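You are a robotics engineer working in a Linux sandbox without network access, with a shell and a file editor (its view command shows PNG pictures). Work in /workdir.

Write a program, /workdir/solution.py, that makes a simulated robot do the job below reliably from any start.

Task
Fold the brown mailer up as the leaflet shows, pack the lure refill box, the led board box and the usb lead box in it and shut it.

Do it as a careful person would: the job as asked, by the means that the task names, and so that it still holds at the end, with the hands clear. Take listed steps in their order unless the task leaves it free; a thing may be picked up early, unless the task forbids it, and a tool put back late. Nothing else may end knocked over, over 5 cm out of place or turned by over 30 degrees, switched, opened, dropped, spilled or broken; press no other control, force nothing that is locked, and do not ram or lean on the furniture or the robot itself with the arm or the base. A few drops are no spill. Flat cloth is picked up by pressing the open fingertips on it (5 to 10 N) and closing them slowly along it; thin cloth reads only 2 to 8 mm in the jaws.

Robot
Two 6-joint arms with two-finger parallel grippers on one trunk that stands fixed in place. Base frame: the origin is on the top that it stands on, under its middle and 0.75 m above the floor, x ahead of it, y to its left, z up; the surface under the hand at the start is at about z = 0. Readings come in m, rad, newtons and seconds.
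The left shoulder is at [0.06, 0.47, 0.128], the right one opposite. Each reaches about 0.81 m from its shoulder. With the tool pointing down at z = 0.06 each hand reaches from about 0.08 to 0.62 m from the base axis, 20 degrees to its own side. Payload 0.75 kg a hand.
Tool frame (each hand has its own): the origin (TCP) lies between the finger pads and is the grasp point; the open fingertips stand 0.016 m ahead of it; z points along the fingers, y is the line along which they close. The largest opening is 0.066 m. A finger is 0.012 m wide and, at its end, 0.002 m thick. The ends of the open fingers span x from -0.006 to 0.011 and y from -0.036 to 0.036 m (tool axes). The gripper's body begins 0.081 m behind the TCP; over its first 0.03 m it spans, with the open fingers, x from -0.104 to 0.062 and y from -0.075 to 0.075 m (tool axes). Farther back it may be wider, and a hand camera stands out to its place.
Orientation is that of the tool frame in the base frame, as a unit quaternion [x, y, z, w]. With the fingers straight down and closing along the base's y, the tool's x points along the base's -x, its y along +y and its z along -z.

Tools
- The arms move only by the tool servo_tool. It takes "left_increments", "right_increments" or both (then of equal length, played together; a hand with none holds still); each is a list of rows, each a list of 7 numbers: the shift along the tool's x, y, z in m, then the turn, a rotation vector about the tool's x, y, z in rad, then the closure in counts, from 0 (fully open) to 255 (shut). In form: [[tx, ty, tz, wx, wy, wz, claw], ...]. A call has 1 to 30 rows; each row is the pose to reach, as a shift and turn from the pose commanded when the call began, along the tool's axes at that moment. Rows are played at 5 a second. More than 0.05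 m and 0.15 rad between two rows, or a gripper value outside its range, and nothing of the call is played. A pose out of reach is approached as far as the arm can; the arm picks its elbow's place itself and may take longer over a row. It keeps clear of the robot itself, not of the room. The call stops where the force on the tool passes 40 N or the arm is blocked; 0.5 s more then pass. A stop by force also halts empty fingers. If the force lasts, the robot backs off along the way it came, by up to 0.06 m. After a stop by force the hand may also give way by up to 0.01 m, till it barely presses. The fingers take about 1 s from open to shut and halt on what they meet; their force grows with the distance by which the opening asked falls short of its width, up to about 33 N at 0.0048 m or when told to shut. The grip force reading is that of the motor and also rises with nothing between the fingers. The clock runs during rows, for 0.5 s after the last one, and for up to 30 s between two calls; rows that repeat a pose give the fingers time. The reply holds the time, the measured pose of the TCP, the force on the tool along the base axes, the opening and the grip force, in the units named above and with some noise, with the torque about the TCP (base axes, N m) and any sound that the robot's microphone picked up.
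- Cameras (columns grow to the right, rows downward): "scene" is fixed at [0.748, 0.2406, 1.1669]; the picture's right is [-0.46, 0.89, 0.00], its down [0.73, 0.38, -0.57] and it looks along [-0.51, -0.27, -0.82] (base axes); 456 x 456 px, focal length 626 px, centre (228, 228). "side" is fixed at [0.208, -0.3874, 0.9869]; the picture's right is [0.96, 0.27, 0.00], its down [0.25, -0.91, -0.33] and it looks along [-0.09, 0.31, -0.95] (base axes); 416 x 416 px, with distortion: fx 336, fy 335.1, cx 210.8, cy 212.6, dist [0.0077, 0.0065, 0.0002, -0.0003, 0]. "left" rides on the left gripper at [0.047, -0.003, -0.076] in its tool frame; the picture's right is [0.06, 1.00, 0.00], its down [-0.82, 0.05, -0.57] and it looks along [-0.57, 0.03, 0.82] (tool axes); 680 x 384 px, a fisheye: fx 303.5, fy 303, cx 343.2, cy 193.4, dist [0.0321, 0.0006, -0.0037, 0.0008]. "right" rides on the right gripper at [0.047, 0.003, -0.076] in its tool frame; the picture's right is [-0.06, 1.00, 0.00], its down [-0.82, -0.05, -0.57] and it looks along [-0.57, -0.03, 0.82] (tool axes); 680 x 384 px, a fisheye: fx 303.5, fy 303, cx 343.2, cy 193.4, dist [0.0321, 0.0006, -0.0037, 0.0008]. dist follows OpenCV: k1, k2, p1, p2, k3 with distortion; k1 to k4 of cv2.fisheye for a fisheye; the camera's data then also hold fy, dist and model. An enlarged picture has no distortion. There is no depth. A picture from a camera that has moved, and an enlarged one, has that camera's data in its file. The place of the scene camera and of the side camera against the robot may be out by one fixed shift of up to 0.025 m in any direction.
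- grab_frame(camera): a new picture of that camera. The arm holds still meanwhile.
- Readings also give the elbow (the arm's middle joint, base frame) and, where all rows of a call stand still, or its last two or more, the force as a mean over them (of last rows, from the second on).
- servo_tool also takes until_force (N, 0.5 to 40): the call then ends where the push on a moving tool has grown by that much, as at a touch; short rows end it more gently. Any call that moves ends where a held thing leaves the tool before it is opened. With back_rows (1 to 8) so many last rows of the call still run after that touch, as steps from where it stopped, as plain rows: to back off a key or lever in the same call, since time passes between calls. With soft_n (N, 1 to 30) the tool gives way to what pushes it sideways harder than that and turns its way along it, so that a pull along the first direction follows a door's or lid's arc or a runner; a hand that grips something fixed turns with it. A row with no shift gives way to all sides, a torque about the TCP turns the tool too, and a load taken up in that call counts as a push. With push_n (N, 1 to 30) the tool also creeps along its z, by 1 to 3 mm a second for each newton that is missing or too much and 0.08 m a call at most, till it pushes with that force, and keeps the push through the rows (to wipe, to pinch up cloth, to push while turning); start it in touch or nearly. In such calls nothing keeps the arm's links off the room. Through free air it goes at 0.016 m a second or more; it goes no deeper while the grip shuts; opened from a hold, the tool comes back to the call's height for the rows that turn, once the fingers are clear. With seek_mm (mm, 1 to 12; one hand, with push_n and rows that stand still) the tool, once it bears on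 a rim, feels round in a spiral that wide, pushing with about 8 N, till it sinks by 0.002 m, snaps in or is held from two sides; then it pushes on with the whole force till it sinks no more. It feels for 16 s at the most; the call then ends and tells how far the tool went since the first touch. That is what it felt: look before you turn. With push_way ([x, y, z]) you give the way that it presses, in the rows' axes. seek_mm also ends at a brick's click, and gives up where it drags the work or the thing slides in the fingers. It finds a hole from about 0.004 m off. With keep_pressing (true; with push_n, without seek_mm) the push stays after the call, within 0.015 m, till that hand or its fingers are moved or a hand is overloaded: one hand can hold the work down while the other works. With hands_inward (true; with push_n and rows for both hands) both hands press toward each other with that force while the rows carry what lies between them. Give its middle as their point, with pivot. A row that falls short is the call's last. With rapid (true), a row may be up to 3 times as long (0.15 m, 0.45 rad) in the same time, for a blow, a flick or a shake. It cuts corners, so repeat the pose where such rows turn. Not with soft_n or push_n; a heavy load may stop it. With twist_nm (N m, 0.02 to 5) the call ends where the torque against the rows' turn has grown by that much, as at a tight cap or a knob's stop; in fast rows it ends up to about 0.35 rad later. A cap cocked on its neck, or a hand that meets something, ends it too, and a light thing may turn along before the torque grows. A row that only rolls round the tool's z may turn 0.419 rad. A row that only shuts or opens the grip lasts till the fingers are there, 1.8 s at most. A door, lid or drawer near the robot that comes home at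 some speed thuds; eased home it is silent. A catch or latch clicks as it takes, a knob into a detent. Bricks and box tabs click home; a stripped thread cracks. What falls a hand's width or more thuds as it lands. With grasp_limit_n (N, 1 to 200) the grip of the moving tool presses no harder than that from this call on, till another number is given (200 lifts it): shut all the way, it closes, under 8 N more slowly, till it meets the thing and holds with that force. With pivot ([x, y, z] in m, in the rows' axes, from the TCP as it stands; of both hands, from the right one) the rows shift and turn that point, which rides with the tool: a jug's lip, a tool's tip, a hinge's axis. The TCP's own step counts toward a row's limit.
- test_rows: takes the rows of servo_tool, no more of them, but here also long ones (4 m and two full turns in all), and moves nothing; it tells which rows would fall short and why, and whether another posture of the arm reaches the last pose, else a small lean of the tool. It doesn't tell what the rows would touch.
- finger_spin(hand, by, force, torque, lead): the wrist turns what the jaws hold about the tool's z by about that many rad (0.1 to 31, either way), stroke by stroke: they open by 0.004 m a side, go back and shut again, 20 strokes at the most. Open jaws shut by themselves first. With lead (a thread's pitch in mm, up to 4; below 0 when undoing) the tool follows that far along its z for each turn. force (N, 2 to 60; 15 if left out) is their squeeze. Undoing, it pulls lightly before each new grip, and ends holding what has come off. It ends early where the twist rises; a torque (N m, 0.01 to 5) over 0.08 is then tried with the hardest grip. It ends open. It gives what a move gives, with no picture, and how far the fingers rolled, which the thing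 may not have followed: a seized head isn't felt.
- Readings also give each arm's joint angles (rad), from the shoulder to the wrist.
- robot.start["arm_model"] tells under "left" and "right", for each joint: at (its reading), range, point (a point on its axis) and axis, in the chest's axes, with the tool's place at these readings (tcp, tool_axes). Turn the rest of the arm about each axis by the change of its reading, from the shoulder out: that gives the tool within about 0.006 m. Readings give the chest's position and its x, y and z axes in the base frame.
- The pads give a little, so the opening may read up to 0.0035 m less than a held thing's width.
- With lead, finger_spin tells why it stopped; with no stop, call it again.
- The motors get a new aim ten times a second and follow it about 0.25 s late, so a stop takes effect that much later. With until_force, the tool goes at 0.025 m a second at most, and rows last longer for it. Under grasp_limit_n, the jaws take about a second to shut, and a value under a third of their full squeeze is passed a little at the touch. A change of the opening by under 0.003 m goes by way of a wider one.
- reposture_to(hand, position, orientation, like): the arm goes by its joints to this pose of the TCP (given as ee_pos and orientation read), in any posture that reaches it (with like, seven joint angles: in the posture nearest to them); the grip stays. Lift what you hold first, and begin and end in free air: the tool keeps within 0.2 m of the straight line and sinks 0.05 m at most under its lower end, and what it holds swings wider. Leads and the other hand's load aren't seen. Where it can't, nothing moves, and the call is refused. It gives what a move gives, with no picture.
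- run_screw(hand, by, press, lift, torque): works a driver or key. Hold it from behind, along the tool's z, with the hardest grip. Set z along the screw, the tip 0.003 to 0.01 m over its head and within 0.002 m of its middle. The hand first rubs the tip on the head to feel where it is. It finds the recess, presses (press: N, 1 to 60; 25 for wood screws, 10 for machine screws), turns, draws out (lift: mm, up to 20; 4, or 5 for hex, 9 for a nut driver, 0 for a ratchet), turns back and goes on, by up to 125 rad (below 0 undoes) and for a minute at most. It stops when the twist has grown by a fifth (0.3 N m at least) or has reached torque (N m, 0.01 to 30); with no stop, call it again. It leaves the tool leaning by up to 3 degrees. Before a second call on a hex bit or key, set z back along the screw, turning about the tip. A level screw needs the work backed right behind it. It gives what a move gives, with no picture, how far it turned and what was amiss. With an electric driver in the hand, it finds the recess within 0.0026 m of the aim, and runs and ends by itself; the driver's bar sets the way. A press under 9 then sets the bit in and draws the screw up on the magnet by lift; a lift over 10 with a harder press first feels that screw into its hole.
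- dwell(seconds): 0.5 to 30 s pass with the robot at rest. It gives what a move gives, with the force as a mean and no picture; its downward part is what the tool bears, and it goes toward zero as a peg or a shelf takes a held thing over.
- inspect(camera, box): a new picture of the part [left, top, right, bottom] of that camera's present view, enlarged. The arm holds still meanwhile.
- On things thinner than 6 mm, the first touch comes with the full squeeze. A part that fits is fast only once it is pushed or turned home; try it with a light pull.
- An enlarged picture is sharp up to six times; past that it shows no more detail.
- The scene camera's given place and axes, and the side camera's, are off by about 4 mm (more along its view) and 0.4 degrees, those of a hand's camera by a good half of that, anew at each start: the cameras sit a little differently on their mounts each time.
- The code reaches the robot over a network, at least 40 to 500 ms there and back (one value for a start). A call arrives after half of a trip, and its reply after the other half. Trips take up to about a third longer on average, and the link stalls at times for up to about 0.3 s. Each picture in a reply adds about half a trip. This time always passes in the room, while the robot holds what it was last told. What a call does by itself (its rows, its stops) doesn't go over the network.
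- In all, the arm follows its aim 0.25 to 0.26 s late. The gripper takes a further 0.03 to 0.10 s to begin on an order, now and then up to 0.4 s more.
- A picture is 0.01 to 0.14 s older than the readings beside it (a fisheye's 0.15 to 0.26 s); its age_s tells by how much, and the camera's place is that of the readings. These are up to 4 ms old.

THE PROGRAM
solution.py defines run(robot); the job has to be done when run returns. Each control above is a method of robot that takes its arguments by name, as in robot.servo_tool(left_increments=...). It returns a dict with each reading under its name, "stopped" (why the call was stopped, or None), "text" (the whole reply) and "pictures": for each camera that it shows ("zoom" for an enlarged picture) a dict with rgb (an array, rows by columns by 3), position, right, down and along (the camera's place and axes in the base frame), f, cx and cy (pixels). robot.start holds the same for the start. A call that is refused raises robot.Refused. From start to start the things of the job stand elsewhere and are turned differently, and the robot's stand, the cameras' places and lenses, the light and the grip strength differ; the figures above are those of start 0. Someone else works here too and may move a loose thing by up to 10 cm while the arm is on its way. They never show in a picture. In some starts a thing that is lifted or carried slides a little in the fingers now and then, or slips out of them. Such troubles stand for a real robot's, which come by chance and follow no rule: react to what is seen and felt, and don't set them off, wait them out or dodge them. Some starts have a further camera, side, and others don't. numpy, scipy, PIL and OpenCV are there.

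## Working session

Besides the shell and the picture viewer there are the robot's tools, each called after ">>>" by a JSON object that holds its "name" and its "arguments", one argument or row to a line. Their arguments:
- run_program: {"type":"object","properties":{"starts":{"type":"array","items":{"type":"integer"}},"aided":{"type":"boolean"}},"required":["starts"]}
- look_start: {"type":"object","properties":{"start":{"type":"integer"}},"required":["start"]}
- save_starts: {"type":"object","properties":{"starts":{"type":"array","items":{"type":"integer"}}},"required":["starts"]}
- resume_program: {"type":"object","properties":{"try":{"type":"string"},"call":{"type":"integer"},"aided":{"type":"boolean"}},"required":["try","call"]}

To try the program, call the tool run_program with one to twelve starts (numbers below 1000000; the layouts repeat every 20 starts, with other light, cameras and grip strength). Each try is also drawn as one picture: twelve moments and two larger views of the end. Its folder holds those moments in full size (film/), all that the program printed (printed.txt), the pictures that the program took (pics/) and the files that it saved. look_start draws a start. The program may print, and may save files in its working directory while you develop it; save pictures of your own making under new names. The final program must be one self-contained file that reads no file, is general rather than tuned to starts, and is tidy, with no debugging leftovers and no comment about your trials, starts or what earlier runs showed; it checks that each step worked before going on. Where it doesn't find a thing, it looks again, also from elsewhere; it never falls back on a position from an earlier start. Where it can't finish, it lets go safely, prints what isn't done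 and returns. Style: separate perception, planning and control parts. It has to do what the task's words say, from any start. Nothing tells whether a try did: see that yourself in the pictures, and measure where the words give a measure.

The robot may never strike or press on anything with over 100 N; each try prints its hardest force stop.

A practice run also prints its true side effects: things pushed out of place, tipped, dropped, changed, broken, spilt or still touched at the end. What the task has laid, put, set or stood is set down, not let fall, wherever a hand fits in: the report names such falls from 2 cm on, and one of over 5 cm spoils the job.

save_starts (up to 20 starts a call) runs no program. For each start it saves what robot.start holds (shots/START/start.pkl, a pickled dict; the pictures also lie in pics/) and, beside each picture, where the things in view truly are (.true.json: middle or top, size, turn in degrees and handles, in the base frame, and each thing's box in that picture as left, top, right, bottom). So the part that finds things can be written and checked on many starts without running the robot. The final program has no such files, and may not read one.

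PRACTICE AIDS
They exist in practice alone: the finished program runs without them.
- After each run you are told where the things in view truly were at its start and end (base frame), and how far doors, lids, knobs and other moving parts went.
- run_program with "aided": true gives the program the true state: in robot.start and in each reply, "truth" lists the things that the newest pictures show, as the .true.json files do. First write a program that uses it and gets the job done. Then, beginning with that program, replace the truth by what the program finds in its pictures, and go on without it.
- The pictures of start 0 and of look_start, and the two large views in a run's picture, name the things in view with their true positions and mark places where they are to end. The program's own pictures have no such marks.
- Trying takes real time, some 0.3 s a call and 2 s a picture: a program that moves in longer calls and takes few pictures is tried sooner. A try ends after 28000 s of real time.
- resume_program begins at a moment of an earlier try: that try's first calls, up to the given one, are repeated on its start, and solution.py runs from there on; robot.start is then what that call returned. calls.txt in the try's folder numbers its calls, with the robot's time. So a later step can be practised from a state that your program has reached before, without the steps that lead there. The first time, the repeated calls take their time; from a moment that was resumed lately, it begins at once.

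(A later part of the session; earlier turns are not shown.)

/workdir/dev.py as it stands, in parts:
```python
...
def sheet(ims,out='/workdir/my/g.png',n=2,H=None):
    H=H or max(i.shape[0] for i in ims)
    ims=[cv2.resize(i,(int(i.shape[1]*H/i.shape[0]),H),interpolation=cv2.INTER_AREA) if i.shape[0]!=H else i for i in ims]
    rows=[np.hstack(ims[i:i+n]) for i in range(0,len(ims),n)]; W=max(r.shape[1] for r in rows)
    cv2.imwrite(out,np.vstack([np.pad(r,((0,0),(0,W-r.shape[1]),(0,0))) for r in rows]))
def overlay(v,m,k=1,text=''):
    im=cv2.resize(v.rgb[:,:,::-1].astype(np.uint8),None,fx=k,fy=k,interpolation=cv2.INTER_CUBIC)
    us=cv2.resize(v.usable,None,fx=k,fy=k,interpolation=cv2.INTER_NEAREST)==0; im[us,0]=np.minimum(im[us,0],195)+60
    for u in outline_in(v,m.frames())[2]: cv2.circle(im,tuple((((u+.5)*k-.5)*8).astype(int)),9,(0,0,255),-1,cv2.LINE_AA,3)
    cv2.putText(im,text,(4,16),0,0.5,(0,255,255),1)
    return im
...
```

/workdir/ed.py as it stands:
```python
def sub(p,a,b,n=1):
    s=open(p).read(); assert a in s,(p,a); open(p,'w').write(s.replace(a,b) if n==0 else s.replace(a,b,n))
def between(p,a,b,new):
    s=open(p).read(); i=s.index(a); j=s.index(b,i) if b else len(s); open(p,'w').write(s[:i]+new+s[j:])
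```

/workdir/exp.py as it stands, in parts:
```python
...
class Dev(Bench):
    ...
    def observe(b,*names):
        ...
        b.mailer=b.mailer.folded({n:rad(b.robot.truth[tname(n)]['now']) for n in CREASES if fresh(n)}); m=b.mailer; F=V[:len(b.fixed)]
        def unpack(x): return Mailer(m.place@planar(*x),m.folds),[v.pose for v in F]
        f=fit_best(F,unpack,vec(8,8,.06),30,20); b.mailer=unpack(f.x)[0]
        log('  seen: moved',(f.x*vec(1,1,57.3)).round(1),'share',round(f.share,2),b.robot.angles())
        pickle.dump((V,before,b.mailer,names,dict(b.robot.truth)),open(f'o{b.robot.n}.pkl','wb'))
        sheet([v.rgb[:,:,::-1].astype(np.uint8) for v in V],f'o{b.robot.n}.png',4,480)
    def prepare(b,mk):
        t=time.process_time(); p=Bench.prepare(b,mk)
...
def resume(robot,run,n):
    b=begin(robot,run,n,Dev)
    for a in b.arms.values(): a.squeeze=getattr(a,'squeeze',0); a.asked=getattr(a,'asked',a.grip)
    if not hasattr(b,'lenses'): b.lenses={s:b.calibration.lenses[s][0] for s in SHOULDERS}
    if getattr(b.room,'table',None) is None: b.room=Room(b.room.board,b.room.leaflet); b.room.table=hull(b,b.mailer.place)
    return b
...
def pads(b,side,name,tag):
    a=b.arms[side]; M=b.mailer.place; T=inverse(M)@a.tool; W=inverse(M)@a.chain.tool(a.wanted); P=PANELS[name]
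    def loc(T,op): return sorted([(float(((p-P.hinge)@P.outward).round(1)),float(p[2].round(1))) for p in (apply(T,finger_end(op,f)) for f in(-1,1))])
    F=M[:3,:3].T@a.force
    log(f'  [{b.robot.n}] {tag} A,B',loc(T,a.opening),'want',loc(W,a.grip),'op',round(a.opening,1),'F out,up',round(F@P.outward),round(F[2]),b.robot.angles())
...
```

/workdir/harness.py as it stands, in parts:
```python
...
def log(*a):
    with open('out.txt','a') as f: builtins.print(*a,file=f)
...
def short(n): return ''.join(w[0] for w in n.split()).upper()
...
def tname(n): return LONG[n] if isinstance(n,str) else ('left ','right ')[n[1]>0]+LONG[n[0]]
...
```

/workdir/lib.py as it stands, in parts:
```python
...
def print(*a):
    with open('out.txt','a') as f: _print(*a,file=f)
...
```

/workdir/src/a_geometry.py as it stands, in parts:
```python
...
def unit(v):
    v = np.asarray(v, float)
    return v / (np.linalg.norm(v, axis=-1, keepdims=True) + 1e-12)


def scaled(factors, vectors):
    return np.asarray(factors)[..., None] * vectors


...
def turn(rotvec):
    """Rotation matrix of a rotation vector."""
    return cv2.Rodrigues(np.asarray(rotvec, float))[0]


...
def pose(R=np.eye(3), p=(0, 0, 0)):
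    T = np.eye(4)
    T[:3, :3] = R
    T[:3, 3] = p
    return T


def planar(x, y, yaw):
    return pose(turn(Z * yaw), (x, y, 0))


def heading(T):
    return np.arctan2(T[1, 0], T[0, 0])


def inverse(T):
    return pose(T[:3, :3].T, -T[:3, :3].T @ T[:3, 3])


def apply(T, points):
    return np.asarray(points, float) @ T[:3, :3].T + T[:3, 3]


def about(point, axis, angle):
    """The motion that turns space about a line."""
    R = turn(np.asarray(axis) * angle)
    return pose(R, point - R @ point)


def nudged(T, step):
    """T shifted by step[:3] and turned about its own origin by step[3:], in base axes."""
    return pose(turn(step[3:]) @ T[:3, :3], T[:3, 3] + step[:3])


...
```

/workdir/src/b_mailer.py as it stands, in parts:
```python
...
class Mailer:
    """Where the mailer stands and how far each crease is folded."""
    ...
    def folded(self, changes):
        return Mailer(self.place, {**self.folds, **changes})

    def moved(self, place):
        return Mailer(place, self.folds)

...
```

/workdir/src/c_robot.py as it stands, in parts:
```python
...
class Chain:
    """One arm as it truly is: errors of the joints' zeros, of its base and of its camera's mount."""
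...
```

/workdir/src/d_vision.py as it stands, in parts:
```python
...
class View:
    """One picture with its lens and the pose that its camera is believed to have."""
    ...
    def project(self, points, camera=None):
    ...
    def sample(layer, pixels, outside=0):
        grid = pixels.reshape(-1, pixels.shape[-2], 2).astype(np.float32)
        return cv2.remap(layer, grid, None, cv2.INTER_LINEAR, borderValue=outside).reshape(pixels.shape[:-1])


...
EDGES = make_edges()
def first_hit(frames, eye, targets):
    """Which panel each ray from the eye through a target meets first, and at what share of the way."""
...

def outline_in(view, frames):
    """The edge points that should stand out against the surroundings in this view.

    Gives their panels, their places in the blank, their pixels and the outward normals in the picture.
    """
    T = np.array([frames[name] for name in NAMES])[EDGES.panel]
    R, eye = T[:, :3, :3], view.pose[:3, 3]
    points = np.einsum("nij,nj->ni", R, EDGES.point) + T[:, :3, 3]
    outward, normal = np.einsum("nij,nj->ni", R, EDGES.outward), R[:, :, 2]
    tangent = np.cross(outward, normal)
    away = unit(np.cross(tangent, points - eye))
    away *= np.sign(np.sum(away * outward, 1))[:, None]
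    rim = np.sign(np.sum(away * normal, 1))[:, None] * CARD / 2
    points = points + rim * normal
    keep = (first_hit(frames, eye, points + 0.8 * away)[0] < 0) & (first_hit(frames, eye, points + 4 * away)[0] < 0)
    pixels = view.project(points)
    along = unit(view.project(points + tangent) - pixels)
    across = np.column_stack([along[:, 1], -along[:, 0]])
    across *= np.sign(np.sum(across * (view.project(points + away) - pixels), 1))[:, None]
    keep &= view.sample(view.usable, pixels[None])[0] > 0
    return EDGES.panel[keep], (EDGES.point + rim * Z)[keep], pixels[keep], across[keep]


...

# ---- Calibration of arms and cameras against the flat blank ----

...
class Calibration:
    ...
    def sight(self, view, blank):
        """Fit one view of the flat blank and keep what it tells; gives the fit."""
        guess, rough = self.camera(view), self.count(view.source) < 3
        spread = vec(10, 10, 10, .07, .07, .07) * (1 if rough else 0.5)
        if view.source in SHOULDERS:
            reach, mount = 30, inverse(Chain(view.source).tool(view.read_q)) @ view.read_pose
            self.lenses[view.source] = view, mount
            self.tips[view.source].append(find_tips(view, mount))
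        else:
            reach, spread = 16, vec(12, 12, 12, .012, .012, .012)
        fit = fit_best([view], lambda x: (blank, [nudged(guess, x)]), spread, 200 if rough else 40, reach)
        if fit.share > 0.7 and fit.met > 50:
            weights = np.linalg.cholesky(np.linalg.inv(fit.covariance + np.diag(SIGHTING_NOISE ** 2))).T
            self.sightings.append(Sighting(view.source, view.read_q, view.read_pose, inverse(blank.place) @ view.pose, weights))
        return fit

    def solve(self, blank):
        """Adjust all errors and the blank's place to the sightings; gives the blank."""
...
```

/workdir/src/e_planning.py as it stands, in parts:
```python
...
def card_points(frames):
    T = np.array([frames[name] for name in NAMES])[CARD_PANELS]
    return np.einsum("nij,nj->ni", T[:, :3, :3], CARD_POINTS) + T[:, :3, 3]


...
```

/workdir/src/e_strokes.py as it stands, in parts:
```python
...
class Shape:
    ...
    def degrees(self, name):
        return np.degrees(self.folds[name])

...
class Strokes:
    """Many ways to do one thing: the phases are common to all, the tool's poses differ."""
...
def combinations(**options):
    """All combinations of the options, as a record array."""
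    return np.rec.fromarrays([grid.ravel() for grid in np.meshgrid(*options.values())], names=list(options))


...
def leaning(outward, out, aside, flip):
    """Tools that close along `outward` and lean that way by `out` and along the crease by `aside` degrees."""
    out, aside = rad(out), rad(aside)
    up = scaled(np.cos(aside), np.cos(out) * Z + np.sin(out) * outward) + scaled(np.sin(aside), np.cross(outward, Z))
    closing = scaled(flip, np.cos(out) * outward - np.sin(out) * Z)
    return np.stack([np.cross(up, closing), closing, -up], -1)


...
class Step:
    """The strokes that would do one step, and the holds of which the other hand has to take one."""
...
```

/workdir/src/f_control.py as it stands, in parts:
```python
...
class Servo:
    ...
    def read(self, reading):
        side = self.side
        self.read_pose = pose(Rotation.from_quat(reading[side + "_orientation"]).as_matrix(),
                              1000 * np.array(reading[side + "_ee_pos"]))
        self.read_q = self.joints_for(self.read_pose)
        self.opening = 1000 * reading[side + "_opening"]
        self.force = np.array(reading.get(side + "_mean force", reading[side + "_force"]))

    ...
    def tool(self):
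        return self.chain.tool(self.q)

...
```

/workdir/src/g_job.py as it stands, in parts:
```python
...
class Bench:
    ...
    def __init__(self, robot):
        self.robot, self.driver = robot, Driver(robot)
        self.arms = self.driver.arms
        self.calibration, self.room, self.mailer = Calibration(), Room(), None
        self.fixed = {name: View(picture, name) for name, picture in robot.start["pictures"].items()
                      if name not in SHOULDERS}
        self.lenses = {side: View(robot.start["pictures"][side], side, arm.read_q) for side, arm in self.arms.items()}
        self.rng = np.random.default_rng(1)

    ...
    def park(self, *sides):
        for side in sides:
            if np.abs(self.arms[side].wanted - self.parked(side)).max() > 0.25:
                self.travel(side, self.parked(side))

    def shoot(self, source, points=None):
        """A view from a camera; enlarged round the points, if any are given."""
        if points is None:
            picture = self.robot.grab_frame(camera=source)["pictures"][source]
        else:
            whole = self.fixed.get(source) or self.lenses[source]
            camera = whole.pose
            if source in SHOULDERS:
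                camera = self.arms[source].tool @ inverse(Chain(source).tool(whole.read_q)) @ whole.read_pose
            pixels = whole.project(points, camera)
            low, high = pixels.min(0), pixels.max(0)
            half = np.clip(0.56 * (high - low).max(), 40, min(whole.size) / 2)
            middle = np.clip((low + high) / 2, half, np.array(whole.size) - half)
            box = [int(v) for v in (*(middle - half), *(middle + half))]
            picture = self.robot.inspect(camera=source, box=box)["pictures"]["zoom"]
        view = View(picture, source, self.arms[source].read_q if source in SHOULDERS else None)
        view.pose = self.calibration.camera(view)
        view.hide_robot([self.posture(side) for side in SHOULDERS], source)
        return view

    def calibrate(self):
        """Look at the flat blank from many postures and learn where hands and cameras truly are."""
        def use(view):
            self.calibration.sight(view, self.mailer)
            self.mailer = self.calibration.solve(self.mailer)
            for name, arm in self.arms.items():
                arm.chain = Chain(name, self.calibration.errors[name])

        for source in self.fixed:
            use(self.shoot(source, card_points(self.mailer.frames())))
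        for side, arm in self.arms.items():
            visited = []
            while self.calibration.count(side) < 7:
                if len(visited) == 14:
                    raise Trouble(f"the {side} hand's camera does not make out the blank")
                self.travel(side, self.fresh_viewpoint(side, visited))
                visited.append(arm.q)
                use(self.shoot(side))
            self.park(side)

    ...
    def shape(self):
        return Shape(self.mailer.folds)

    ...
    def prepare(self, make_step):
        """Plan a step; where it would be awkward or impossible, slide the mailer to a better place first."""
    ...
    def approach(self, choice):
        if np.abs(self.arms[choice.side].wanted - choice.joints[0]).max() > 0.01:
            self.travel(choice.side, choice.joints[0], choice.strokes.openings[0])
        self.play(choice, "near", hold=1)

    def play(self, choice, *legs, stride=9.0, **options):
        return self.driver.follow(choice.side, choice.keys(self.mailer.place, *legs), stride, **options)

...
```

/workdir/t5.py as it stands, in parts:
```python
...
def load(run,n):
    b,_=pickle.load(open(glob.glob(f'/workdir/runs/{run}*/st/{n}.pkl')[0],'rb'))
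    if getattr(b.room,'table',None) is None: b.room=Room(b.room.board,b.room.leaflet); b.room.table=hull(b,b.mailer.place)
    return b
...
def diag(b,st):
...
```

View /workdir/my/g.png

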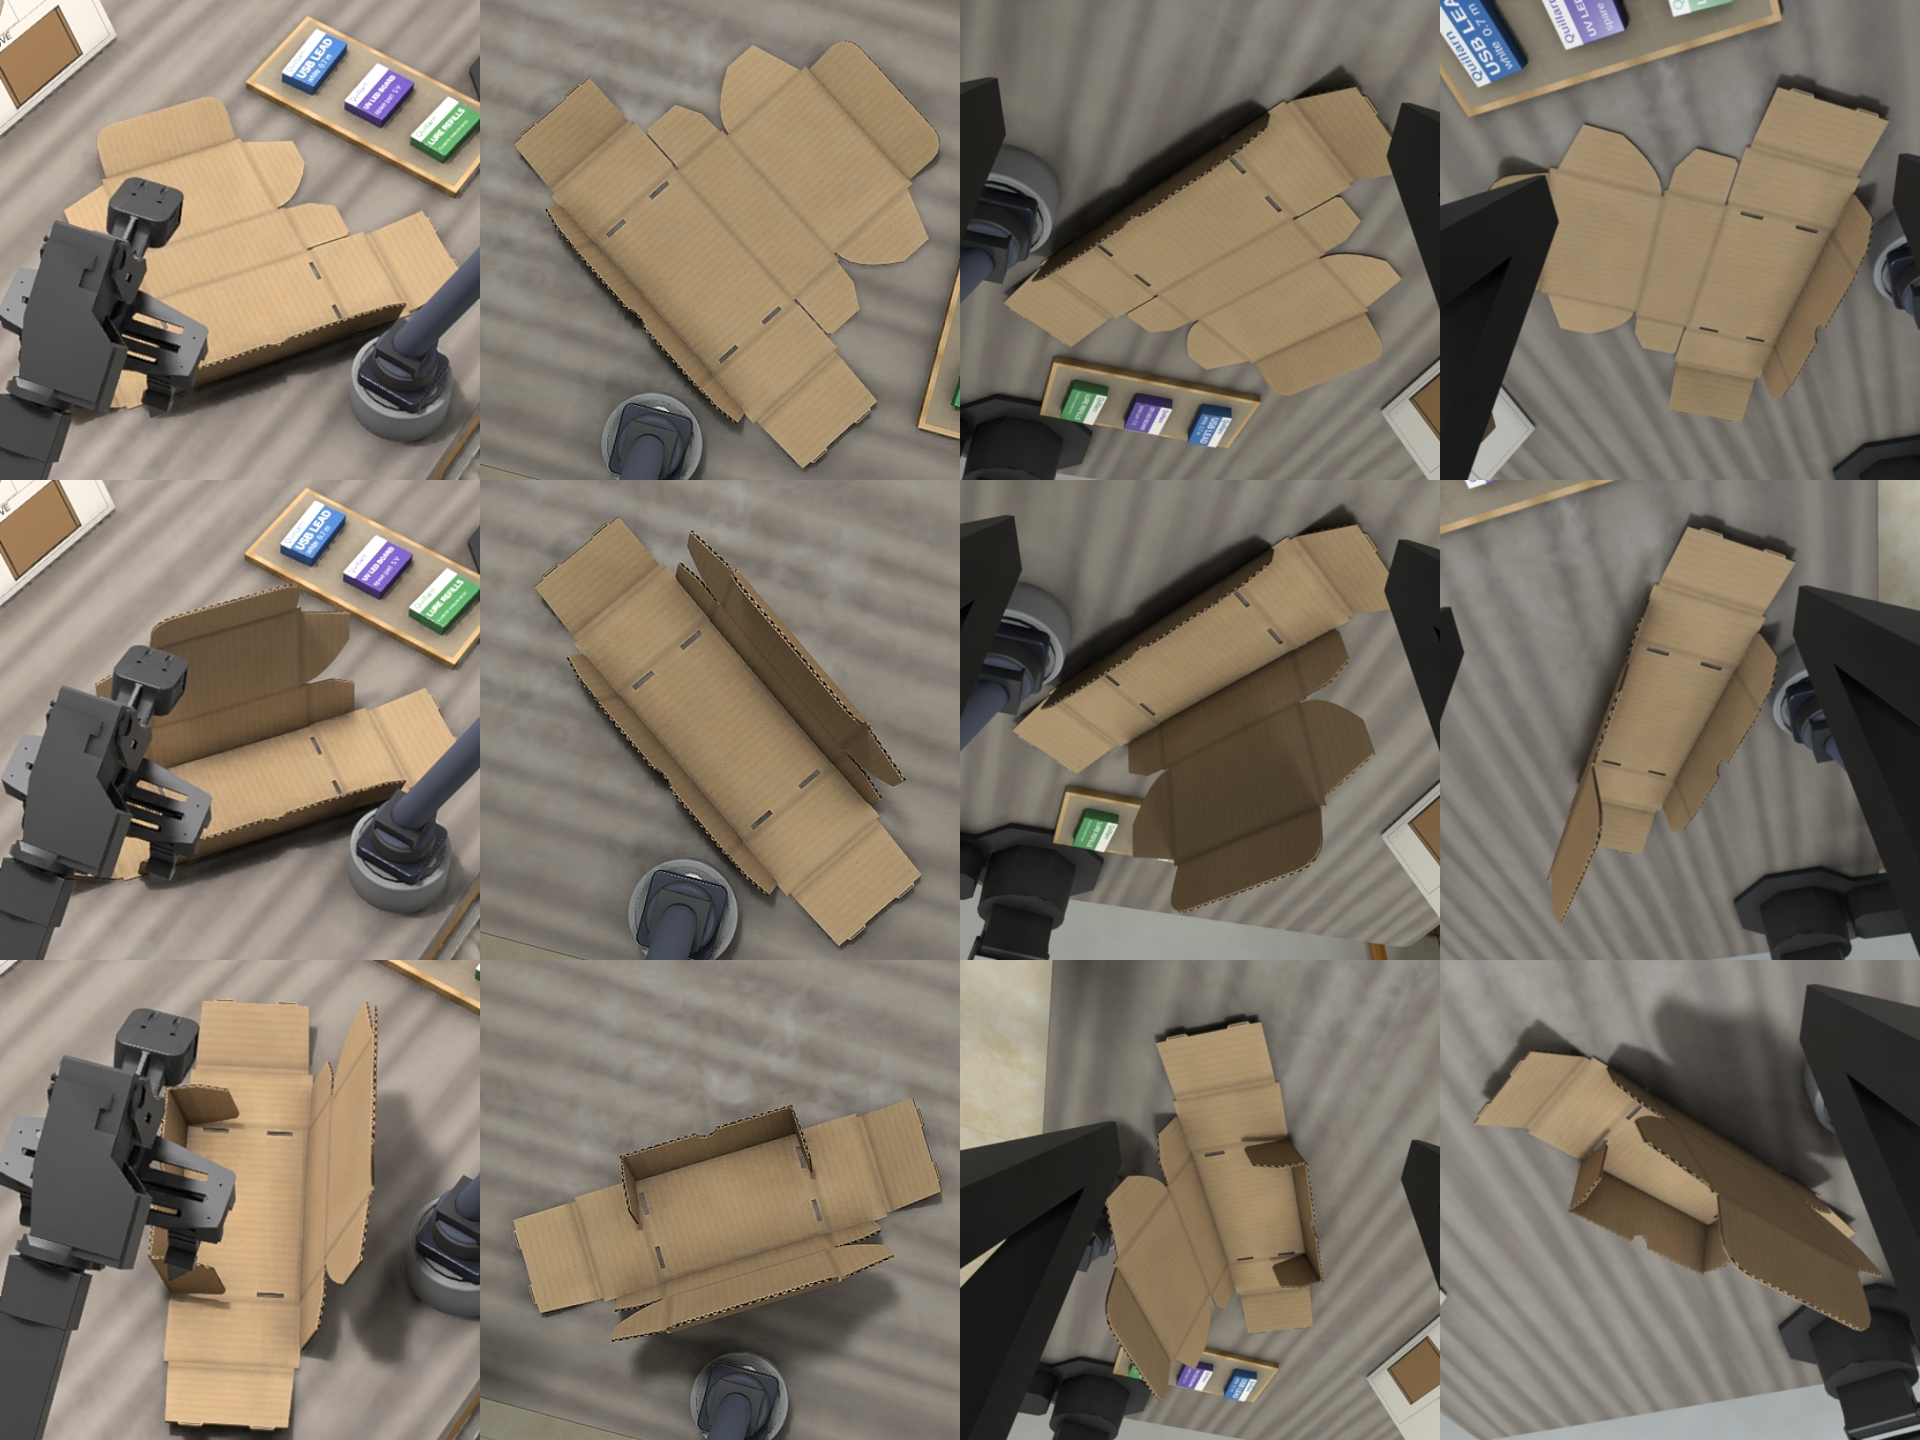

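```bash
cd /workdir; cat ed.py; python3 - <<'E'
from ed import *
s=open('src/d_vision.py').read()
a=s.index('def outline_in'); b=s.index('# ---- Calibration of arms')
new='''Outline = namedtuple("Outline", "panel flat pixels across bare")


def outline_in(view, frames):
    """The edge points that should show in this view: against the surroundings (bare) or against other card.

    Gives their panels, their places in the blank, their pixels and the outward normals in the picture.
    """
    T = np.array([frames[name] for name in NAMES])
    R, eye = T[EDGES.panel, :3, :3], view.pose[:3, 3]
    points = np.einsum("nij,nj->ni", R, EDGES.point) + T[EDGES.panel, :3, 3]
    outward, normal = np.einsum("nij,nj->ni", R, EDGES.outward), R[:, :, 2]
    tangent = np.cross(outward, normal)
    away = unit(np.cross(tangent, points - eye))
    away *= np.sign(np.sum(away * outward, 1))[:, None]
    rim = np.sign(np.sum(away * normal, 1))[:, None] * CARD / 2
    points = points + rim * normal
    own, beside, beyond = first_hit(frames, eye, np.vstack([points + gap * away for gap in (-5, 0.8, 4)]))[0].reshape(3, -1)
    faces = scaled(np.sign(np.sum((eye - T[:, :3, 3]) * T[:, :3, 2], 1)), T[:, :3, 2])
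    bare = (beside < 0) & (beyond < 0)
    shaded = (own == EDGES.panel) & (beyond >= 0) & (np.sum(faces[own] * faces[beyond], 1) < 0.8)
    pixels = view.project(points)
    along = unit(view.project(points + tangent) - pixels)
    across = np.column_stack([along[:, 1], -along[:, 0]])
    across *= np.sign(np.sum(across * (view.project(points + away) - pixels), 1))[:, None]
    keep = (bare | shaded) & (view.sample(view.usable, pixels[None])[0] > 0)
    return Outline(*(part[keep] for part in (EDGES.panel, EDGES.point + rim * Z, pixels, across, bare)))


def find_steps(view, outline, reach):
    """Along each normal, the offset and height of the likeliest step: off the card, or to card of another shade."""
    offsets = np.arange(-reach - 3, reach + 3.1, 0.5)
    line = outline.pixels[:, None] + offsets[:, None] * outline.across[:, None]
    brown, light = (ndimage.gaussian_filter1d(view.sample(layer, line, np.nan), 2.0, axis=1, order=1) * 6.5
                    for layer in (view.brown, view.light))
    step = np.where(outline.bare[:, None], -brown, 0.7 * np.abs(light) - np.abs(brown))
    clear = ndimage.minimum_filter1d(view.sample(view.usable, line), 9, axis=1) > 0
    step = np.where(clear & np.isfinite(step), step, 0)[:, 5:-5]
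    offsets = offsets[5:-5]
    peak = np.zeros_like(step, bool)
    peak[:, 1:-1] = (step[:, 1:-1] >= step[:, :-2]) & (step[:, 1:-1] > step[:, 2:])
    peak[:, 1:-1] &= (step[:, :-2] > 0) & (step[:, 2:] > 0)
    best = np.argmax(np.where(peak, np.minimum(step, 0.25), 0) * np.exp(-0.5 * (offsets / reach) ** 2), 1)
    best = np.clip(best, 1, len(offsets) - 2)
    rows = np.arange(len(best))
    before, at, after = step[rows, best - 1], step[rows, best], step[rows, best + 1]
    fine = 0.25 * (before - after) / np.minimum(before - 2 * at + after, -1e-9)
    return offsets[best] + np.clip(fine, -0.25, 0.25), np.where(peak[rows, best], at, 0)


class Fit(namedtuple("Fit", "x covariance met due")):
    """Parameters and their covariance; for each panel, how many edge points were met and how many were due."""

    @property
    def share(self):
        return self.met.sum() / max(self.due.sum(), 1)

    @property
    def merit(self):
        return self.met.sum() - 0.5 * self.due.sum()


def fit_outline(views, unpack, spread, reaches, start):
    """Find the parameters for which the mailer's edges lie on those in the views.

    unpack turns parameters into a Mailer and one camera pose per view; spread is their prior deviation from zero.
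    """
    x = start.copy()

    def misses(params):
        mailer, cameras = unpack(params)
        T = np.array(list(mailer.frames().values()))
        return np.concatenate([
            np.sum((view.project(np.einsum("nij,nj->ni", T[seen.panel, :3, :3], seen.flat) + T[seen.panel, :3, 3], camera)
                    - seen.pixels) * seen.across, 1) / (slack * np.where(seen.bare, 1, 1.8))
            for view, camera, seen, slack in zip(views, cameras, matches, slacks)])

    for reach in reaches:
        mailer, cameras = unpack(x)
        frames, matches, due = mailer.frames(), [], []
        for view, camera in zip(views, cameras):
            view.pose = camera
            outline = outline_in(view, frames)
            offset, height = find_steps(view, outline, reach) if len(outline.panel) else (np.zeros(0),) * 2
            seen = outline._replace(pixels=outline.pixels + offset[:, None] * outline.across)
            matches.append(Outline(*(part[height > 0.06] for part in seen)))
            due.append(outline.panel)
        slacks = [max(1, 0.7 * view.focal[0] / np.linalg.norm(view.pose[:3, 3] - mailer.place[:3, 3])) for view in views]
        miss = misses(x)
        J = np.column_stack([(misses(x + d) - miss) / 1e-3 for d in np.diag(1e-3 * spread)])
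        step = np.zeros(len(x))
        for scale in np.geomspace(reach, max(reach / 4, 0.8), 5):
            weight = 1 / (1 + ((miss + J @ step) / scale) ** 2) ** 2 / max(reach / 3, 1.0) ** 2
            information = J.T @ (weight[:, None] * J) + np.eye(len(x))
            step = -np.linalg.solve(information, J.T @ (weight * miss) + x / spread)
        x = x + step * spread
    met = np.concatenate([seen.panel for seen in matches])[np.abs(miss + J @ step) < 1.5]
    return Fit(x, np.linalg.inv(information) * np.outer(spread, spread),
               *(np.bincount(panels, minlength=len(NAMES)) for panels in (met, np.concatenate(due))))


def agreement(views, mailer, cameras, blur):
    """A quick measure of how well the mailer's silhouette parts card from other things, to within so many pixels."""
    frames, total = mailer.frames(), 0
    for view, camera in zip(views, cameras):
        view.pose = camera
        outline = outline_in(view, frames)
        if outline.bare.any():
            sides = (outline.pixels[:, None] + blur * vec(-0.8, -0.3, 0.3, 0.8)[:, None] * outline.across[:, None])[outline.bare]
            steps = view.sample(view.brown, sides) @ vec(1, 1, -1, -1) / 2
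            total += np.sum((np.clip(steps, -0.25, 0.25) - 0.03) * view.sample(view.usable, sides).min(1))
    return total


def fit_best(views, unpack, spread, starts, reach, enough=lambda fit: fit.share > 0.85):
    """The best of fit_outline from these starts; ends early with one that is good enough."""
    best = None
    for start in starts:
        fit = fit_outline(views, unpack, spread, [*np.geomspace(reach, 3, 5), 2.5], start)
        best = fit if best is None or fit.merit > best.merit else best
        if enough(best):
            break
    for view, camera in zip(views, unpack(best.x)[1]):
        view.pose = camera
    return best


def likely_starts(views, unpack, spread, count, reach):
    """Zero, and then the likeliest few of many draws from the prior."""
    yield 0 * spread
    draws = np.random.default_rng(0).normal(0, spread, (count, len(spread)))
    yield from sorted(draws, key=lambda x: -agreement(views, *unpack(x), reach))[:3]


Sight = namedtuple("Sight", "mailer share doubts")


def measure(views, expected, before):
    """Fit the mailer's place and folds to the views; it is as expected, as it was before, or somewhere between.

    The doubts tell for each crease by how many degrees its angle may be off.
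    """
    angles, earlier = (vec(*(mailer.folds[name] for name in CREASES)) for mailer in (expected, before))
    back = inverse(expected.place) @ before.place
    change = np.concatenate([back[:2, 3], [heading(back)], earlier - angles, np.zeros(2 * len(views))])
    spread = np.concatenate([[5, 5, 0.03], rad(1) + 0.04 * np.abs(angles), np.full(2 * len(views), 0.002)])
    spread += np.minimum(0.3 * np.abs(change), 3 * spread + 0.2)
    cameras, cuts = [view.pose for view in views], [3, 3 + len(CREASES)]

    def unpack(x):
        shift, bends, pans = np.split(x, cuts)
        return (Mailer(expected.place @ planar(*shift), zip(CREASES, angles + bends)),
                [camera @ pose(turn([*pan, 0])) for camera, pan in zip(cameras, pans.reshape(-1, 2))])

    def missed(fit):
        return (fit.met < 0.45 * fit.due - 3)[1:]

    starts = [share * change for share in (0, 0.3, 1, 0.6, -0.25)[:5 if change.any() else 1]]
    fit = fit_best(views, unpack, spread, starts, 18, lambda fit: fit.share > 0.75 and not missed(fit).any())
    deviations = np.degrees(np.sqrt(np.split(np.diag(fit.covariance), cuts)[1]))
    return Sight(unpack(fit.x)[0], fit.share, dict(zip(CREASES, np.where(missed(fit), 90, 3 * deviations))))


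'''
s=s[:a]+new+s[b:]
s=s.replace('''        fit = fit_best([view], lambda x: (blank, [nudged(guess, x)]), spread, 200 if rough else 40, reach)
        if fit.share > 0.7 and fit.met > 50:''','''
        def unpack(x):
            return blank, [nudged(guess, x)]

        fit = fit_best([view], unpack, spread, likely_starts([view], unpack, spread, 200 if rough else 40, reach), reach)
        if fit.share > 0.7 and fit.met.sum() > 50:''')
open('src/d_vision.py','w').write(s)
E
cat > t7.py <<'E'
from t5 import *
import sys
D=sorted(glob.glob('runs/027_start8/o*.pkl'),key=lambda f:int(f.split('/o')[-1][:-4]))
prev=None; ims=[]
use=sys.argv[1].split(',')
for f in D:
    V,exp_,aft,names,tr=pickle.load(open(f,'rb')); V=[v for v in V if v.source in use]
    t=time.time(); S=measure(V,exp_,prev or exp_); prev=aft; t=time.time()-t; m=S.mailer
    T=tr['brown mailer']; n=int(f.split('/o')[-1][:-4])
    print(n,f'{t:.1f}s sh{S.share:.2f}',(xyt(m.place)-vec(1000*T['centre'][0],1000*T['centre'][1],T['yaw'])).round(1),' '.join(f"{short(tname(c))}={np.degrees(m.folds[c]):.0f}/{tr[tname(c)]['now']:.0f}{'?' if tr[tname(c)]['n']<n-6 else ''}~{S.doubts[c]:.0f}" for c in CREASES if abs(np.degrees(m.folds[c])-tr[tname(c)]['now'])>2.5 or S.doubts[c]>5))
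    if str(n) in sys.argv[2:]: ims+=[overlay(v,m) for v in V]
if ims: sheet(ims,n=len(use),H=480)
E
timeout 500 python3 t7.py scene,side,left,right; timeout 200 python3 t7.py scene,left,right 422 484
```

```text
def sub(p,a,b,n=1):
    s=open(p).read(); assert a in s,(p,a); open(p,'w').write(s.replace(a,b) if n==0 else s.replace(a,b,n))
def between(p,a,b,new):
    s=open(p).read(); i=s.index(a); j=s.index(b,i) if b else len(s); open(p,'w').write(s[:i]+new+s[j:])
85 0.9s sh0.96 [-4.4 -6.  -0.5] 
106 0.8s sh0.97 [-4.7 -5.1 -0.1] 
139 0.9s sh0.95 [-4.5 -5.  -0.3] RIW=11/14~4
172 0.9s sh0.96 [-5.  -5.5  0.1] 
205 0.8s sh0.95 [-5.3 -5.2 -0.6] 
238 0.8s sh0.96 [-5.5 -5.5 -0.2] 
248 0.8s sh0.95 [-5.4 -5.4 -0.1] 
283 0.9s sh0.95 [-4.4 -5.8  0. ] 
318 0.7s sh0.95 [-4.2 -5.6 -0.1] 
328 0.8s sh0.95 [-4.7 -5.4 -0.3] 
363 0.9s sh0.94 [-5.3 -5.5 -0.5] 
384 0.8s sh0.94 [-4.9 -5.6 -0.6] 
403 0.7s sh0.90 [-4.9 -4.6 -0.5] 
422 0.8s sh0.91 [-4.7 -5.7  0. ] 
441 1.1s sh0.93 [-3.8 -6.6  0.3] 
451 0.9s sh0.92 [-3.1 -5.7  0.3] 
473 1.0s sh0.91 [-3.5 -6.   0.2] 
484 0.8s sh0.91 [-4.2 -5.7 -0.6] 
85 0.6s sh0.98 [-4.4 -6.  -0.5] 
106 0.6s sh0.98 [-4.6 -5.1 -0.1] 
139 0.6s sh0.97 [-4.5 -4.9 -0.3] RIW=10/14~4
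172 0.6s sh0.97 [-5.  -5.3  0.1] 
205 0.6s sh0.96 [-5.2 -5.  -0.6] 
238 0.5s sh0.98 [-5.5 -5.3 -0.2] 
248 0.5s sh0.97 [-5.3 -5.3 -0.1] 
283 0.6s sh0.96 [-4.3 -5.7  0. ] 
318 0.5s sh0.97 [-4.1 -5.5 -0.1] 
328 0.6s sh0.97 [-4.7 -5.3 -0.3] 
363 0.5s sh0.96 [-5.3 -5.5 -0.5] 
384 0.6s sh0.96 [-4.8 -5.4 -0.6] 
403 0.6s sh0.88 [-4.8 -4.5 -0.5] 
422 0.6s sh0.90 [-4.9 -5.5  0. ] 
441 0.6s sh0.91 [-3.9 -6.2  0.3] 
451 0.6s sh0.92 [-3.4 -5.6  0.3] 
473 0.8s sh0.91 [-3.7 -5.9  0.1] 
484 0.6s sh0.90 [-4.4 -5.4 -0.6] 
```

```bash
cd /workdir; cat > t8.py <<'E'
from t5 import *
rng=np.random.default_rng(0)
for n,cs in((106,[('inner',-1)]),(384,['tuck']),(403,['back','lid','tuck']),(422,['back']),(441,[('front ear',-1)]),(473,[('front ear',1)]),(484,[])):
    V,e,aft,names,tr=pickle.load(open(f'runs/027_start8/o{n}.pkl','rb')); P=[v.pose for v in V]
    ref=measure(V,e,e).mailer; out=[]
    for k in range(8):
        for v,p in zip(V,P): v.pose=p
        d=rng.normal(0,1,3)*(vec(4,4,.03) if cs else vec(12,12,.08))
        ex=Mailer(ref.place@planar(*d),{c:ref.folds[c]+rad(rng.normal(0,14) if c in cs[:1] else rng.normal(0,5) if c in cs else rng.normal(0,2)*(ref.folds[c]>.2)) for c in CREASES})
        bf=ex.folded({c:0 for c in cs}) if cs else ex.moved(ex.place@planar(50,50,1))
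        S=measure([v for v in V if v.source!='side'],ex,bf)
        out.append(f"{np.abs(xyt(S.mailer.place)-xyt(ref.place)).max():.1f}/{max(abs(np.degrees(S.mailer.folds[c]-ref.folds[c])) for c in CREASES):.0f}/{S.share:.2f}/{max(S.doubts.values()):.0f}")
    print(n,*out)
E
timeout 500 python3 t8.py
```

```text
106 0.3/32/0.94/90 0.2/1/0.98/4 0.3/1/0.98/4 0.3/30/0.94/90 0.3/1/0.98/4 0.2/1/0.98/4 0.2/2/0.98/4 0.2/1/0.98/4
384 0.1/2/0.96/3 0.1/1/0.95/3 0.2/2/0.96/3 0.0/1/0.95/3 0.2/2/0.96/3 0.1/2/0.96/3 0.3/4/0.96/3 0.4/5/0.96/3
403 0.3/2/0.89/3 0.1/1/0.89/3 0.3/2/0.89/3 0.2/1/0.89/3 0.2/1/0.89/3 0.2/1/0.88/3 0.3/2/0.89/3 0.3/1/0.88/3
422 0.3/1/0.90/3 0.3/2/0.90/3 0.3/2/0.90/3 0.2/2/0.90/3 0.2/1/0.90/3 0.3/1/0.90/3 0.3/2/0.91/3 0.3/2/0.90/3
441 0.4/1/0.91/3 0.6/3/0.92/3 0.5/1/0.92/3 0.4/1/0.92/3 0.5/3/0.91/3 0.4/1/0.92/3 0.5/2/0.91/3 0.2/1/0.92/3
473 0.1/2/0.91/3 0.1/1/0.91/3 0.3/1/0.91/3 0.1/1/0.91/3 0.3/1/0.91/3 0.2/2/0.91/3 0.3/1/0.91/3 0.3/2/0.91/3
484 0.2/1/0.90/3 0.2/1/0.90/3 0.2/2/0.90/3 0.3/1/0.90/3 0.2/2/0.90/3 0.3/1/0.90/3 0.3/1/0.90/3 0.3/2/0.90/3
```

View /workdir/my/g.png

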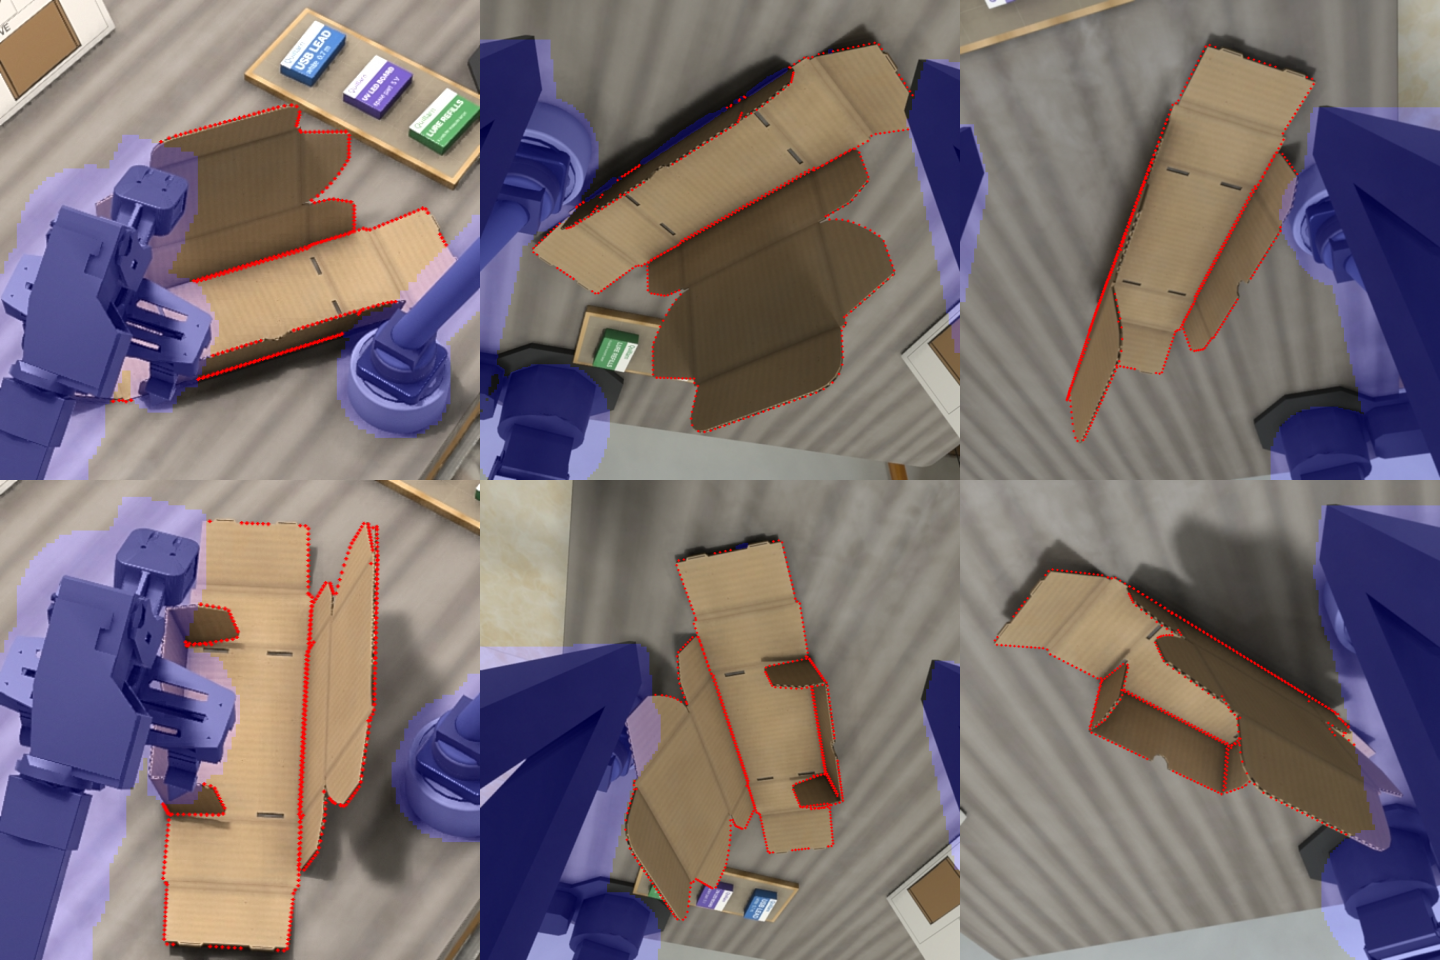

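```bash
cd /workdir; python3 - <<'E'
from ed import *
p='src/d_vision.py'
sub(p,'''    starts = [share * change for share in (0, 0.3, 1, 0.6, -0.25)[:5 if change.any() else 1]]
    fit = fit_best(views, unpack, spread, starts, 18, lambda fit: fit.share > 0.75 and not missed(fit).any())
''','''    def search(starts):
        return fit_best(views, unpack, spread, starts, 18, lambda fit: fit.share > 0.75 and not missed(fit).any())

    fit = search([share * change for share in (0, 0.4, 1)[:3 if change.any() else 1]])
    for crease in np.flatnonzero(missed(fit))[:2] if fit.share > 0.6 else ():
        spread[3 + crease] = 0.4
        fit = search([fit.x + rad(angle) * np.eye(len(spread))[3 + crease] for angle in (0, 20, -20, 42, -42)])
''')
sub(p,'''    def missed(fit):
        return (fit.met < 0.45 * fit.due - 3)[1:]
''','''    def missed(fit):
        return (fit.met < 0.45 * fit.due - 4)[1:]
''')
p='src/g_job.py'
sub(p,'''    def shoot(self, source, points=None):
        """A view from a camera; enlarged round the points, if any are given."""
        if points is None:
            picture = self.robot.grab_frame(camera=source)["pictures"][source]
        else:
            whole = self.fixed.get(source) or self.lenses[source]
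            camera = whole.pose
            if source in SHOULDERS:
                camera = self.arms[source].tool @ inverse(Chain(source).tool(whole.read_q)) @ whole.read_pose
            pixels = whole.project(points, camera)
            low, high = pixels.min(0), pixels.max(0)
            half = np.clip(0.56 * (high - low).max(), 40, min(whole.size) / 2)
            middle = np.clip((low + high) / 2, half, np.array(whole.size) - half)
            box = [int(v) for v in (*(middle - half), *(middle + half))]
            picture = self.robot.inspect(camera=source, box=box)["pictures"]["zoom"]
''','''    def pixels(self, source, points):
        """Where the points would now lie in a camera's whole picture, and that picture's size."""
        whole = self.firsts[source]
        camera = whole.pose
        if source in SHOULDERS:
            camera = self.arms[source].tool @ inverse(Chain(source).tool(whole.read_q)) @ whole.read_pose
        return whole.project(points, camera), vec(*whole.size)

    def shoot(self, source, points=None):
        """A view from a camera; enlarged round the points, if any are given and they leave room for that."""
        pixels, size = self.pixels(source, np.zeros((1, 3)) if points is None else points)
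        low, high = pixels.min(0), pixels.max(0)
        half = max(0.56 * (high - low).max(), 40)
        if points is None or half > 0.55 * size.min():
            picture = self.robot.grab_frame(camera=source)["pictures"][source]
        else:
            half = min(half, size.min() / 2)
            middle = np.clip((low + high) / 2, half, size - half)
            box = [int(v) for v in (*(middle - half), *(middle + half))]
            picture = self.robot.inspect(camera=source, box=box)["pictures"]["zoom"]
''')
sub(p,'''        self.fixed = {name: View(picture, name) for name, picture in robot.start["pictures"].items()
                      if name not in SHOULDERS}
        self.lenses = {side: View(robot.start["pictures"][side], side, arm.read_q) for side, arm in self.arms.items()}
''','''        self.firsts = {name: View(picture, name, self.arms[name].read_q if name in SHOULDERS else None)
                       for name, picture in robot.start["pictures"].items()}
        self.fixed = [name for name in self.firsts if name not in SHOULDERS]
''')
sub(p,'''    def calibrate(self):''','''    def glance(self, *sources):
        """Measure the mailer with these cameras as the arms stand; keeps the result if it is credible."""
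        points = card_points(self.mailer.frames())
        sight = measure([self.shoot(source, points) for source in sources], self.mailer, self.seen)
        if sight.share > 0.7:
            self.mailer = self.seen = sight.mailer
        return sight

    def calibrate(self):''')
sub('exp.py','''    if not hasattr(b,'lenses'): b.lenses={s:b.calibration.lenses[s][0] for s in SHOULDERS}
''','''    if not hasattr(b,'firsts'): b.firsts={**b.fixed,**{s:b.calibration.lenses[s][0] for s in SHOULDERS}}; b.fixed=list(b.fixed)
    b.seen=getattr(b,'seen',b.mailer)
''')
E
cat > solution.py <<'E'
import sys; sys.path.insert(0,'/workdir')
from exp import *
def sc(shape,name,tilt,press,seat,lean):
    panel=PANELS[name]; press=-press*Z; span=panel.length-seat
    ways=combinations(along=(0,),aside=(0,),flip=(-1,1)); S=Strokes([name,panel.parent],ways,0.*ways.flip)
    R,inner=leaning(panel.outward,tilt,ways.aside,ways.flip),-ways.flip
    anvil=panel.hinge+scaled(ways.along,panel.axis)+seat*panel.outward+1.5*Z; wide=min(span+22,65)
    S.add('near',shape,R,anvil+25*Z,wide,inner); S.add('low',shape,R,anvil+4*Z,wide,inner); S.add('set',shape,R,anvil,wide,inner,press)
    S.add('grip',shape,R,anvil,span,inner,press,12)
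    roll=about(panel.hinge,panel.axis,rad(lean)); S.add('fold',shape,roll[:3,:3]@R,apply(roll,anvil),span,inner,press,12)
    S.add('open',shape,R,anvil,OPEN,inner,press); S.add('leave',shape,R,anvil+25*Z,wide,inner)
    return S
def run(robot):
    b=resume(robot,'024',74); b.park('left','right'); b.loud=set()
    s=b.glance('scene','left','right'); log(xyt(b.mailer.place),s.share)
    for name in('tuck',('inner',-1)):
      for tilt,press,limit,seat in((2.3,14,13.5,.5),(4.5,14,13.5,.5),(0,14,13.5,.5),(2.3,22,13.5,.5),(2.3,14,9,.5),(3.5,22,18,2)):
        w=b.prepare(lambda S:Step(sc(S,name,tilt,press,seat,13))).work; b.park(OTHER[w.side]); b.approach(w)
        m=b.mailer; s=b.glance(w.side); log('--',name,tilt,press,limit,seat,'glance',xyt(inverse(m.place)@b.mailer.place),round(s.share,2),round(b.shape.degrees(name),1))
        b.play(w,'low'); b.play(w,'set',hold=1); pads(b,w.side,name,'set')
        b.play(w,'grip',hold=3,grasp_limit_n=limit); pads(b,w.side,name,'grip')
        b.play(w,'fold',hold=2); v=b.shoot(w.side); cv2.imwrite(f'f{b.robot.n}.png',v.rgb[90:300,170:520,::-1].astype(np.uint8)); pads(b,w.side,name,'fold')
        b.play(w,'open',hold=1); b.play(w,'leave')
E
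```

```text
(no output)
```

>>> {"name": "resume_program", "arguments": {
  "try": "024_start8",
  "call": 74,
  "aided": true
}}

```text
start 8: the program crashed; ended at 356 s after 15 calls; force stops 0; side effects: none; picture: runs/028_start8/film.png
truly, at the start (base frame, m): brown mailer middle [0.206, -0.016, 0.002], turned -109.0 degrees; lure refill box middle [0.133, -0.321, 0.02], turned -94.0 degrees; brown mailer inside top [0.21, -0.018, 0.003], turned -109.0 degrees; led board box middle [0.221, -0.322, 0.02], turned -91.0 degrees; usb lead box middle [0.309, -0.322, 0.021], turned -87.0 degrees; spares board middle [0.221, -0.322, 0.006], turned -91.0 degrees; brown mailer right lid wing middle [0.338, -0.172, 0.002], turned to 0.0 degrees (shut 90.0, open 0.0); brown mailer right back ear middle [0.251, -0.153, 0.002], turned to 0.0 degrees (shut 90.0, open 0.0); brown mailer right inner wall middle [0.143, -0.2, 0.002], turned to 0.0 degrees (shut 90.0, open 0.0); brown mailer left inner wall middle [0.269, 0.167, 0.002], turned to 0.0 degrees (shut 90.0, open 0.0); brown mailer right wall top middle [0.154, -0.168, 0.002], turned to 0.0 degrees (shut 90.0, open 0.0); brown mailer right outer wall middle [0.166, -0.135, 0.002], turned to -0.0 degrees (shut 90.0, open 0.0); brown mailer left wall top middle [0.258, 0.135, 0.002], turned to 0.0 degrees (shut 90.0, open 0.0); brown mailer lid middle [0.371, -0.073, 0.002], turned to -0.0 degrees (shut 90.0, open 0.0); brown mailer tuck flap middle [0.449, -0.099, 0.002], turned to -0.0 degrees (shut 90.0, open 0.0); brown mailer back wall middle [0.29, -0.045, 0.002], turned to -0.0 degrees (shut 90.0, open 0.0)
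truly, at the end (base frame, m): brown mailer middle [0.226, 0.069, 0.002], turned -159.0 degrees; lure refill box middle [0.133, -0.321, 0.02], turned -94.0 degrees; brown mailer inside top [0.228, 0.065, 0.003], turned -159.0 degrees; led board box middle [0.221, -0.322, 0.02], turned -91.0 degrees; usb lead box middle [0.309, -0.322, 0.021], turned -87.0 degrees; spares board middle [0.221, -0.322, 0.006], turned -91.0 degrees; brown mailer front wall middle [0.203, 0.129, 0.032], turned to 74.1 degrees (shut 90.0, open 0.0); brown mailer right front ear middle [0.096, 0.088, 0.031], turned to 0.0 degrees (shut 90.0, open 0.0); brown mailer right lid wing middle [0.19, -0.132, 0.002], turned to 0.1 degrees (shut 90.0, open 0.0); brown mailer left front ear middle [0.311, 0.17, 0.031], turned to 0.0 degrees (shut 90.0, open 0.0)
truly, parts that move: brown mailer right lid wing turns from 90 (shut) to 0 (open) degrees: 0 at the start, 0 to 0.1 on the way, 0.1 at the end; brown mailer right back ear turns from 90 (shut) to 0 (open) degrees: 0 at the start, 0 to 0.1 on the way, 0.1 at the end; brown mailer right inner wall turns from 90 (shut) to 0 (open) degrees: 0 at the start, 0 to 0 on the way, -0 at the end; brown mailer left inner wall turns from 90 (shut) to 0 (open) degrees: 0 at the start, 0 to 0 on the way, -0 at the end; brown mailer right wall top turns from 90 (shut) to 0 (open) degrees: 0 at the start, 0 to 0 on the way, -0 at the end; brown mailer right outer wall turns from 90 (shut) to 0 (open) degrees: -0 at the start, -0 to 0.1 on the way, 0 at the end; brown mailer left wall top turns from 90 (shut) to 0 (open) degrees: 0 at the start, 0 to 0 on the way, -0 at the end; brown mailer lid turns from 90 (shut) to 0 (open) degrees: -0 at the start, -0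 to -0 on the way, -0 at the end
Traceback (most recent call last):
  File "solution.py", line 18, in run
    w=b.prepare(lambda S:Step(sc(S,name,tilt,press,seat,13))).work; b.park(OTHER[w.side]); b.approach(w)
      ~~~~~~~~~^^^^^^^^^^^^^^^^^^^^^^^^^^^^^^^^^^^^^^^^^^^^^^
  File "/workdir/exp.py", line 25, in prepare
    t=time.process_time(); p=Bench.prepare(b,mk)
                             ~~~~~~~~~~~~~^^^^^^
  File "/workdir/src/g_job.py", line 141, in prepare
    self.observe()
    ~~~~~~~~~~~~^^
  File "/workdir/exp.py", line 20, in observe
    f=fit_best(F,unpack,vec(8,8,.06),30,20); b.mailer=unpack(f.x)[0]
  File "/workdir/src/d_vision.py", line 233, in fit_best
    for start in starts:
                 ^^^^^^
TypeError: 'int' object is not iterable
```

```bash
cd /workdir; W=150 ./o 4 300 'f[0-9]*' | cut -d'|' -f1,2
```

```text
/workdir/runs/028_start8
[ 203.   -17.1 -109.2] 0.9491362763915547
 slide L:alo=40,asi=0,fli=-1 [ 203.   -17.1 -109.2] -> [ 223.    62.9 -159.2] 6
    self.observe()
    ~~~~~~~~~~~~^^
  File "/workdir/exp.py", line 20, in observe
    f=fit_best(F,unpack,vec(8,8,.06),30,20); b.mailer=unpack(f.x)[0]
  File "/workdir/src/d_vision.py", line 233, in fit_best
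    for start in starts:
                 ^^^^^^
TypeError: 'int' object is not iterableTraceback (most recent call last):
  File "<stdin>", line 6, in <module>
  File "/workdir/lib.py", line 115, in sheet
    W=max(r.shape[1] for r in rows)
ValueError: max() iterable argument is empty
```

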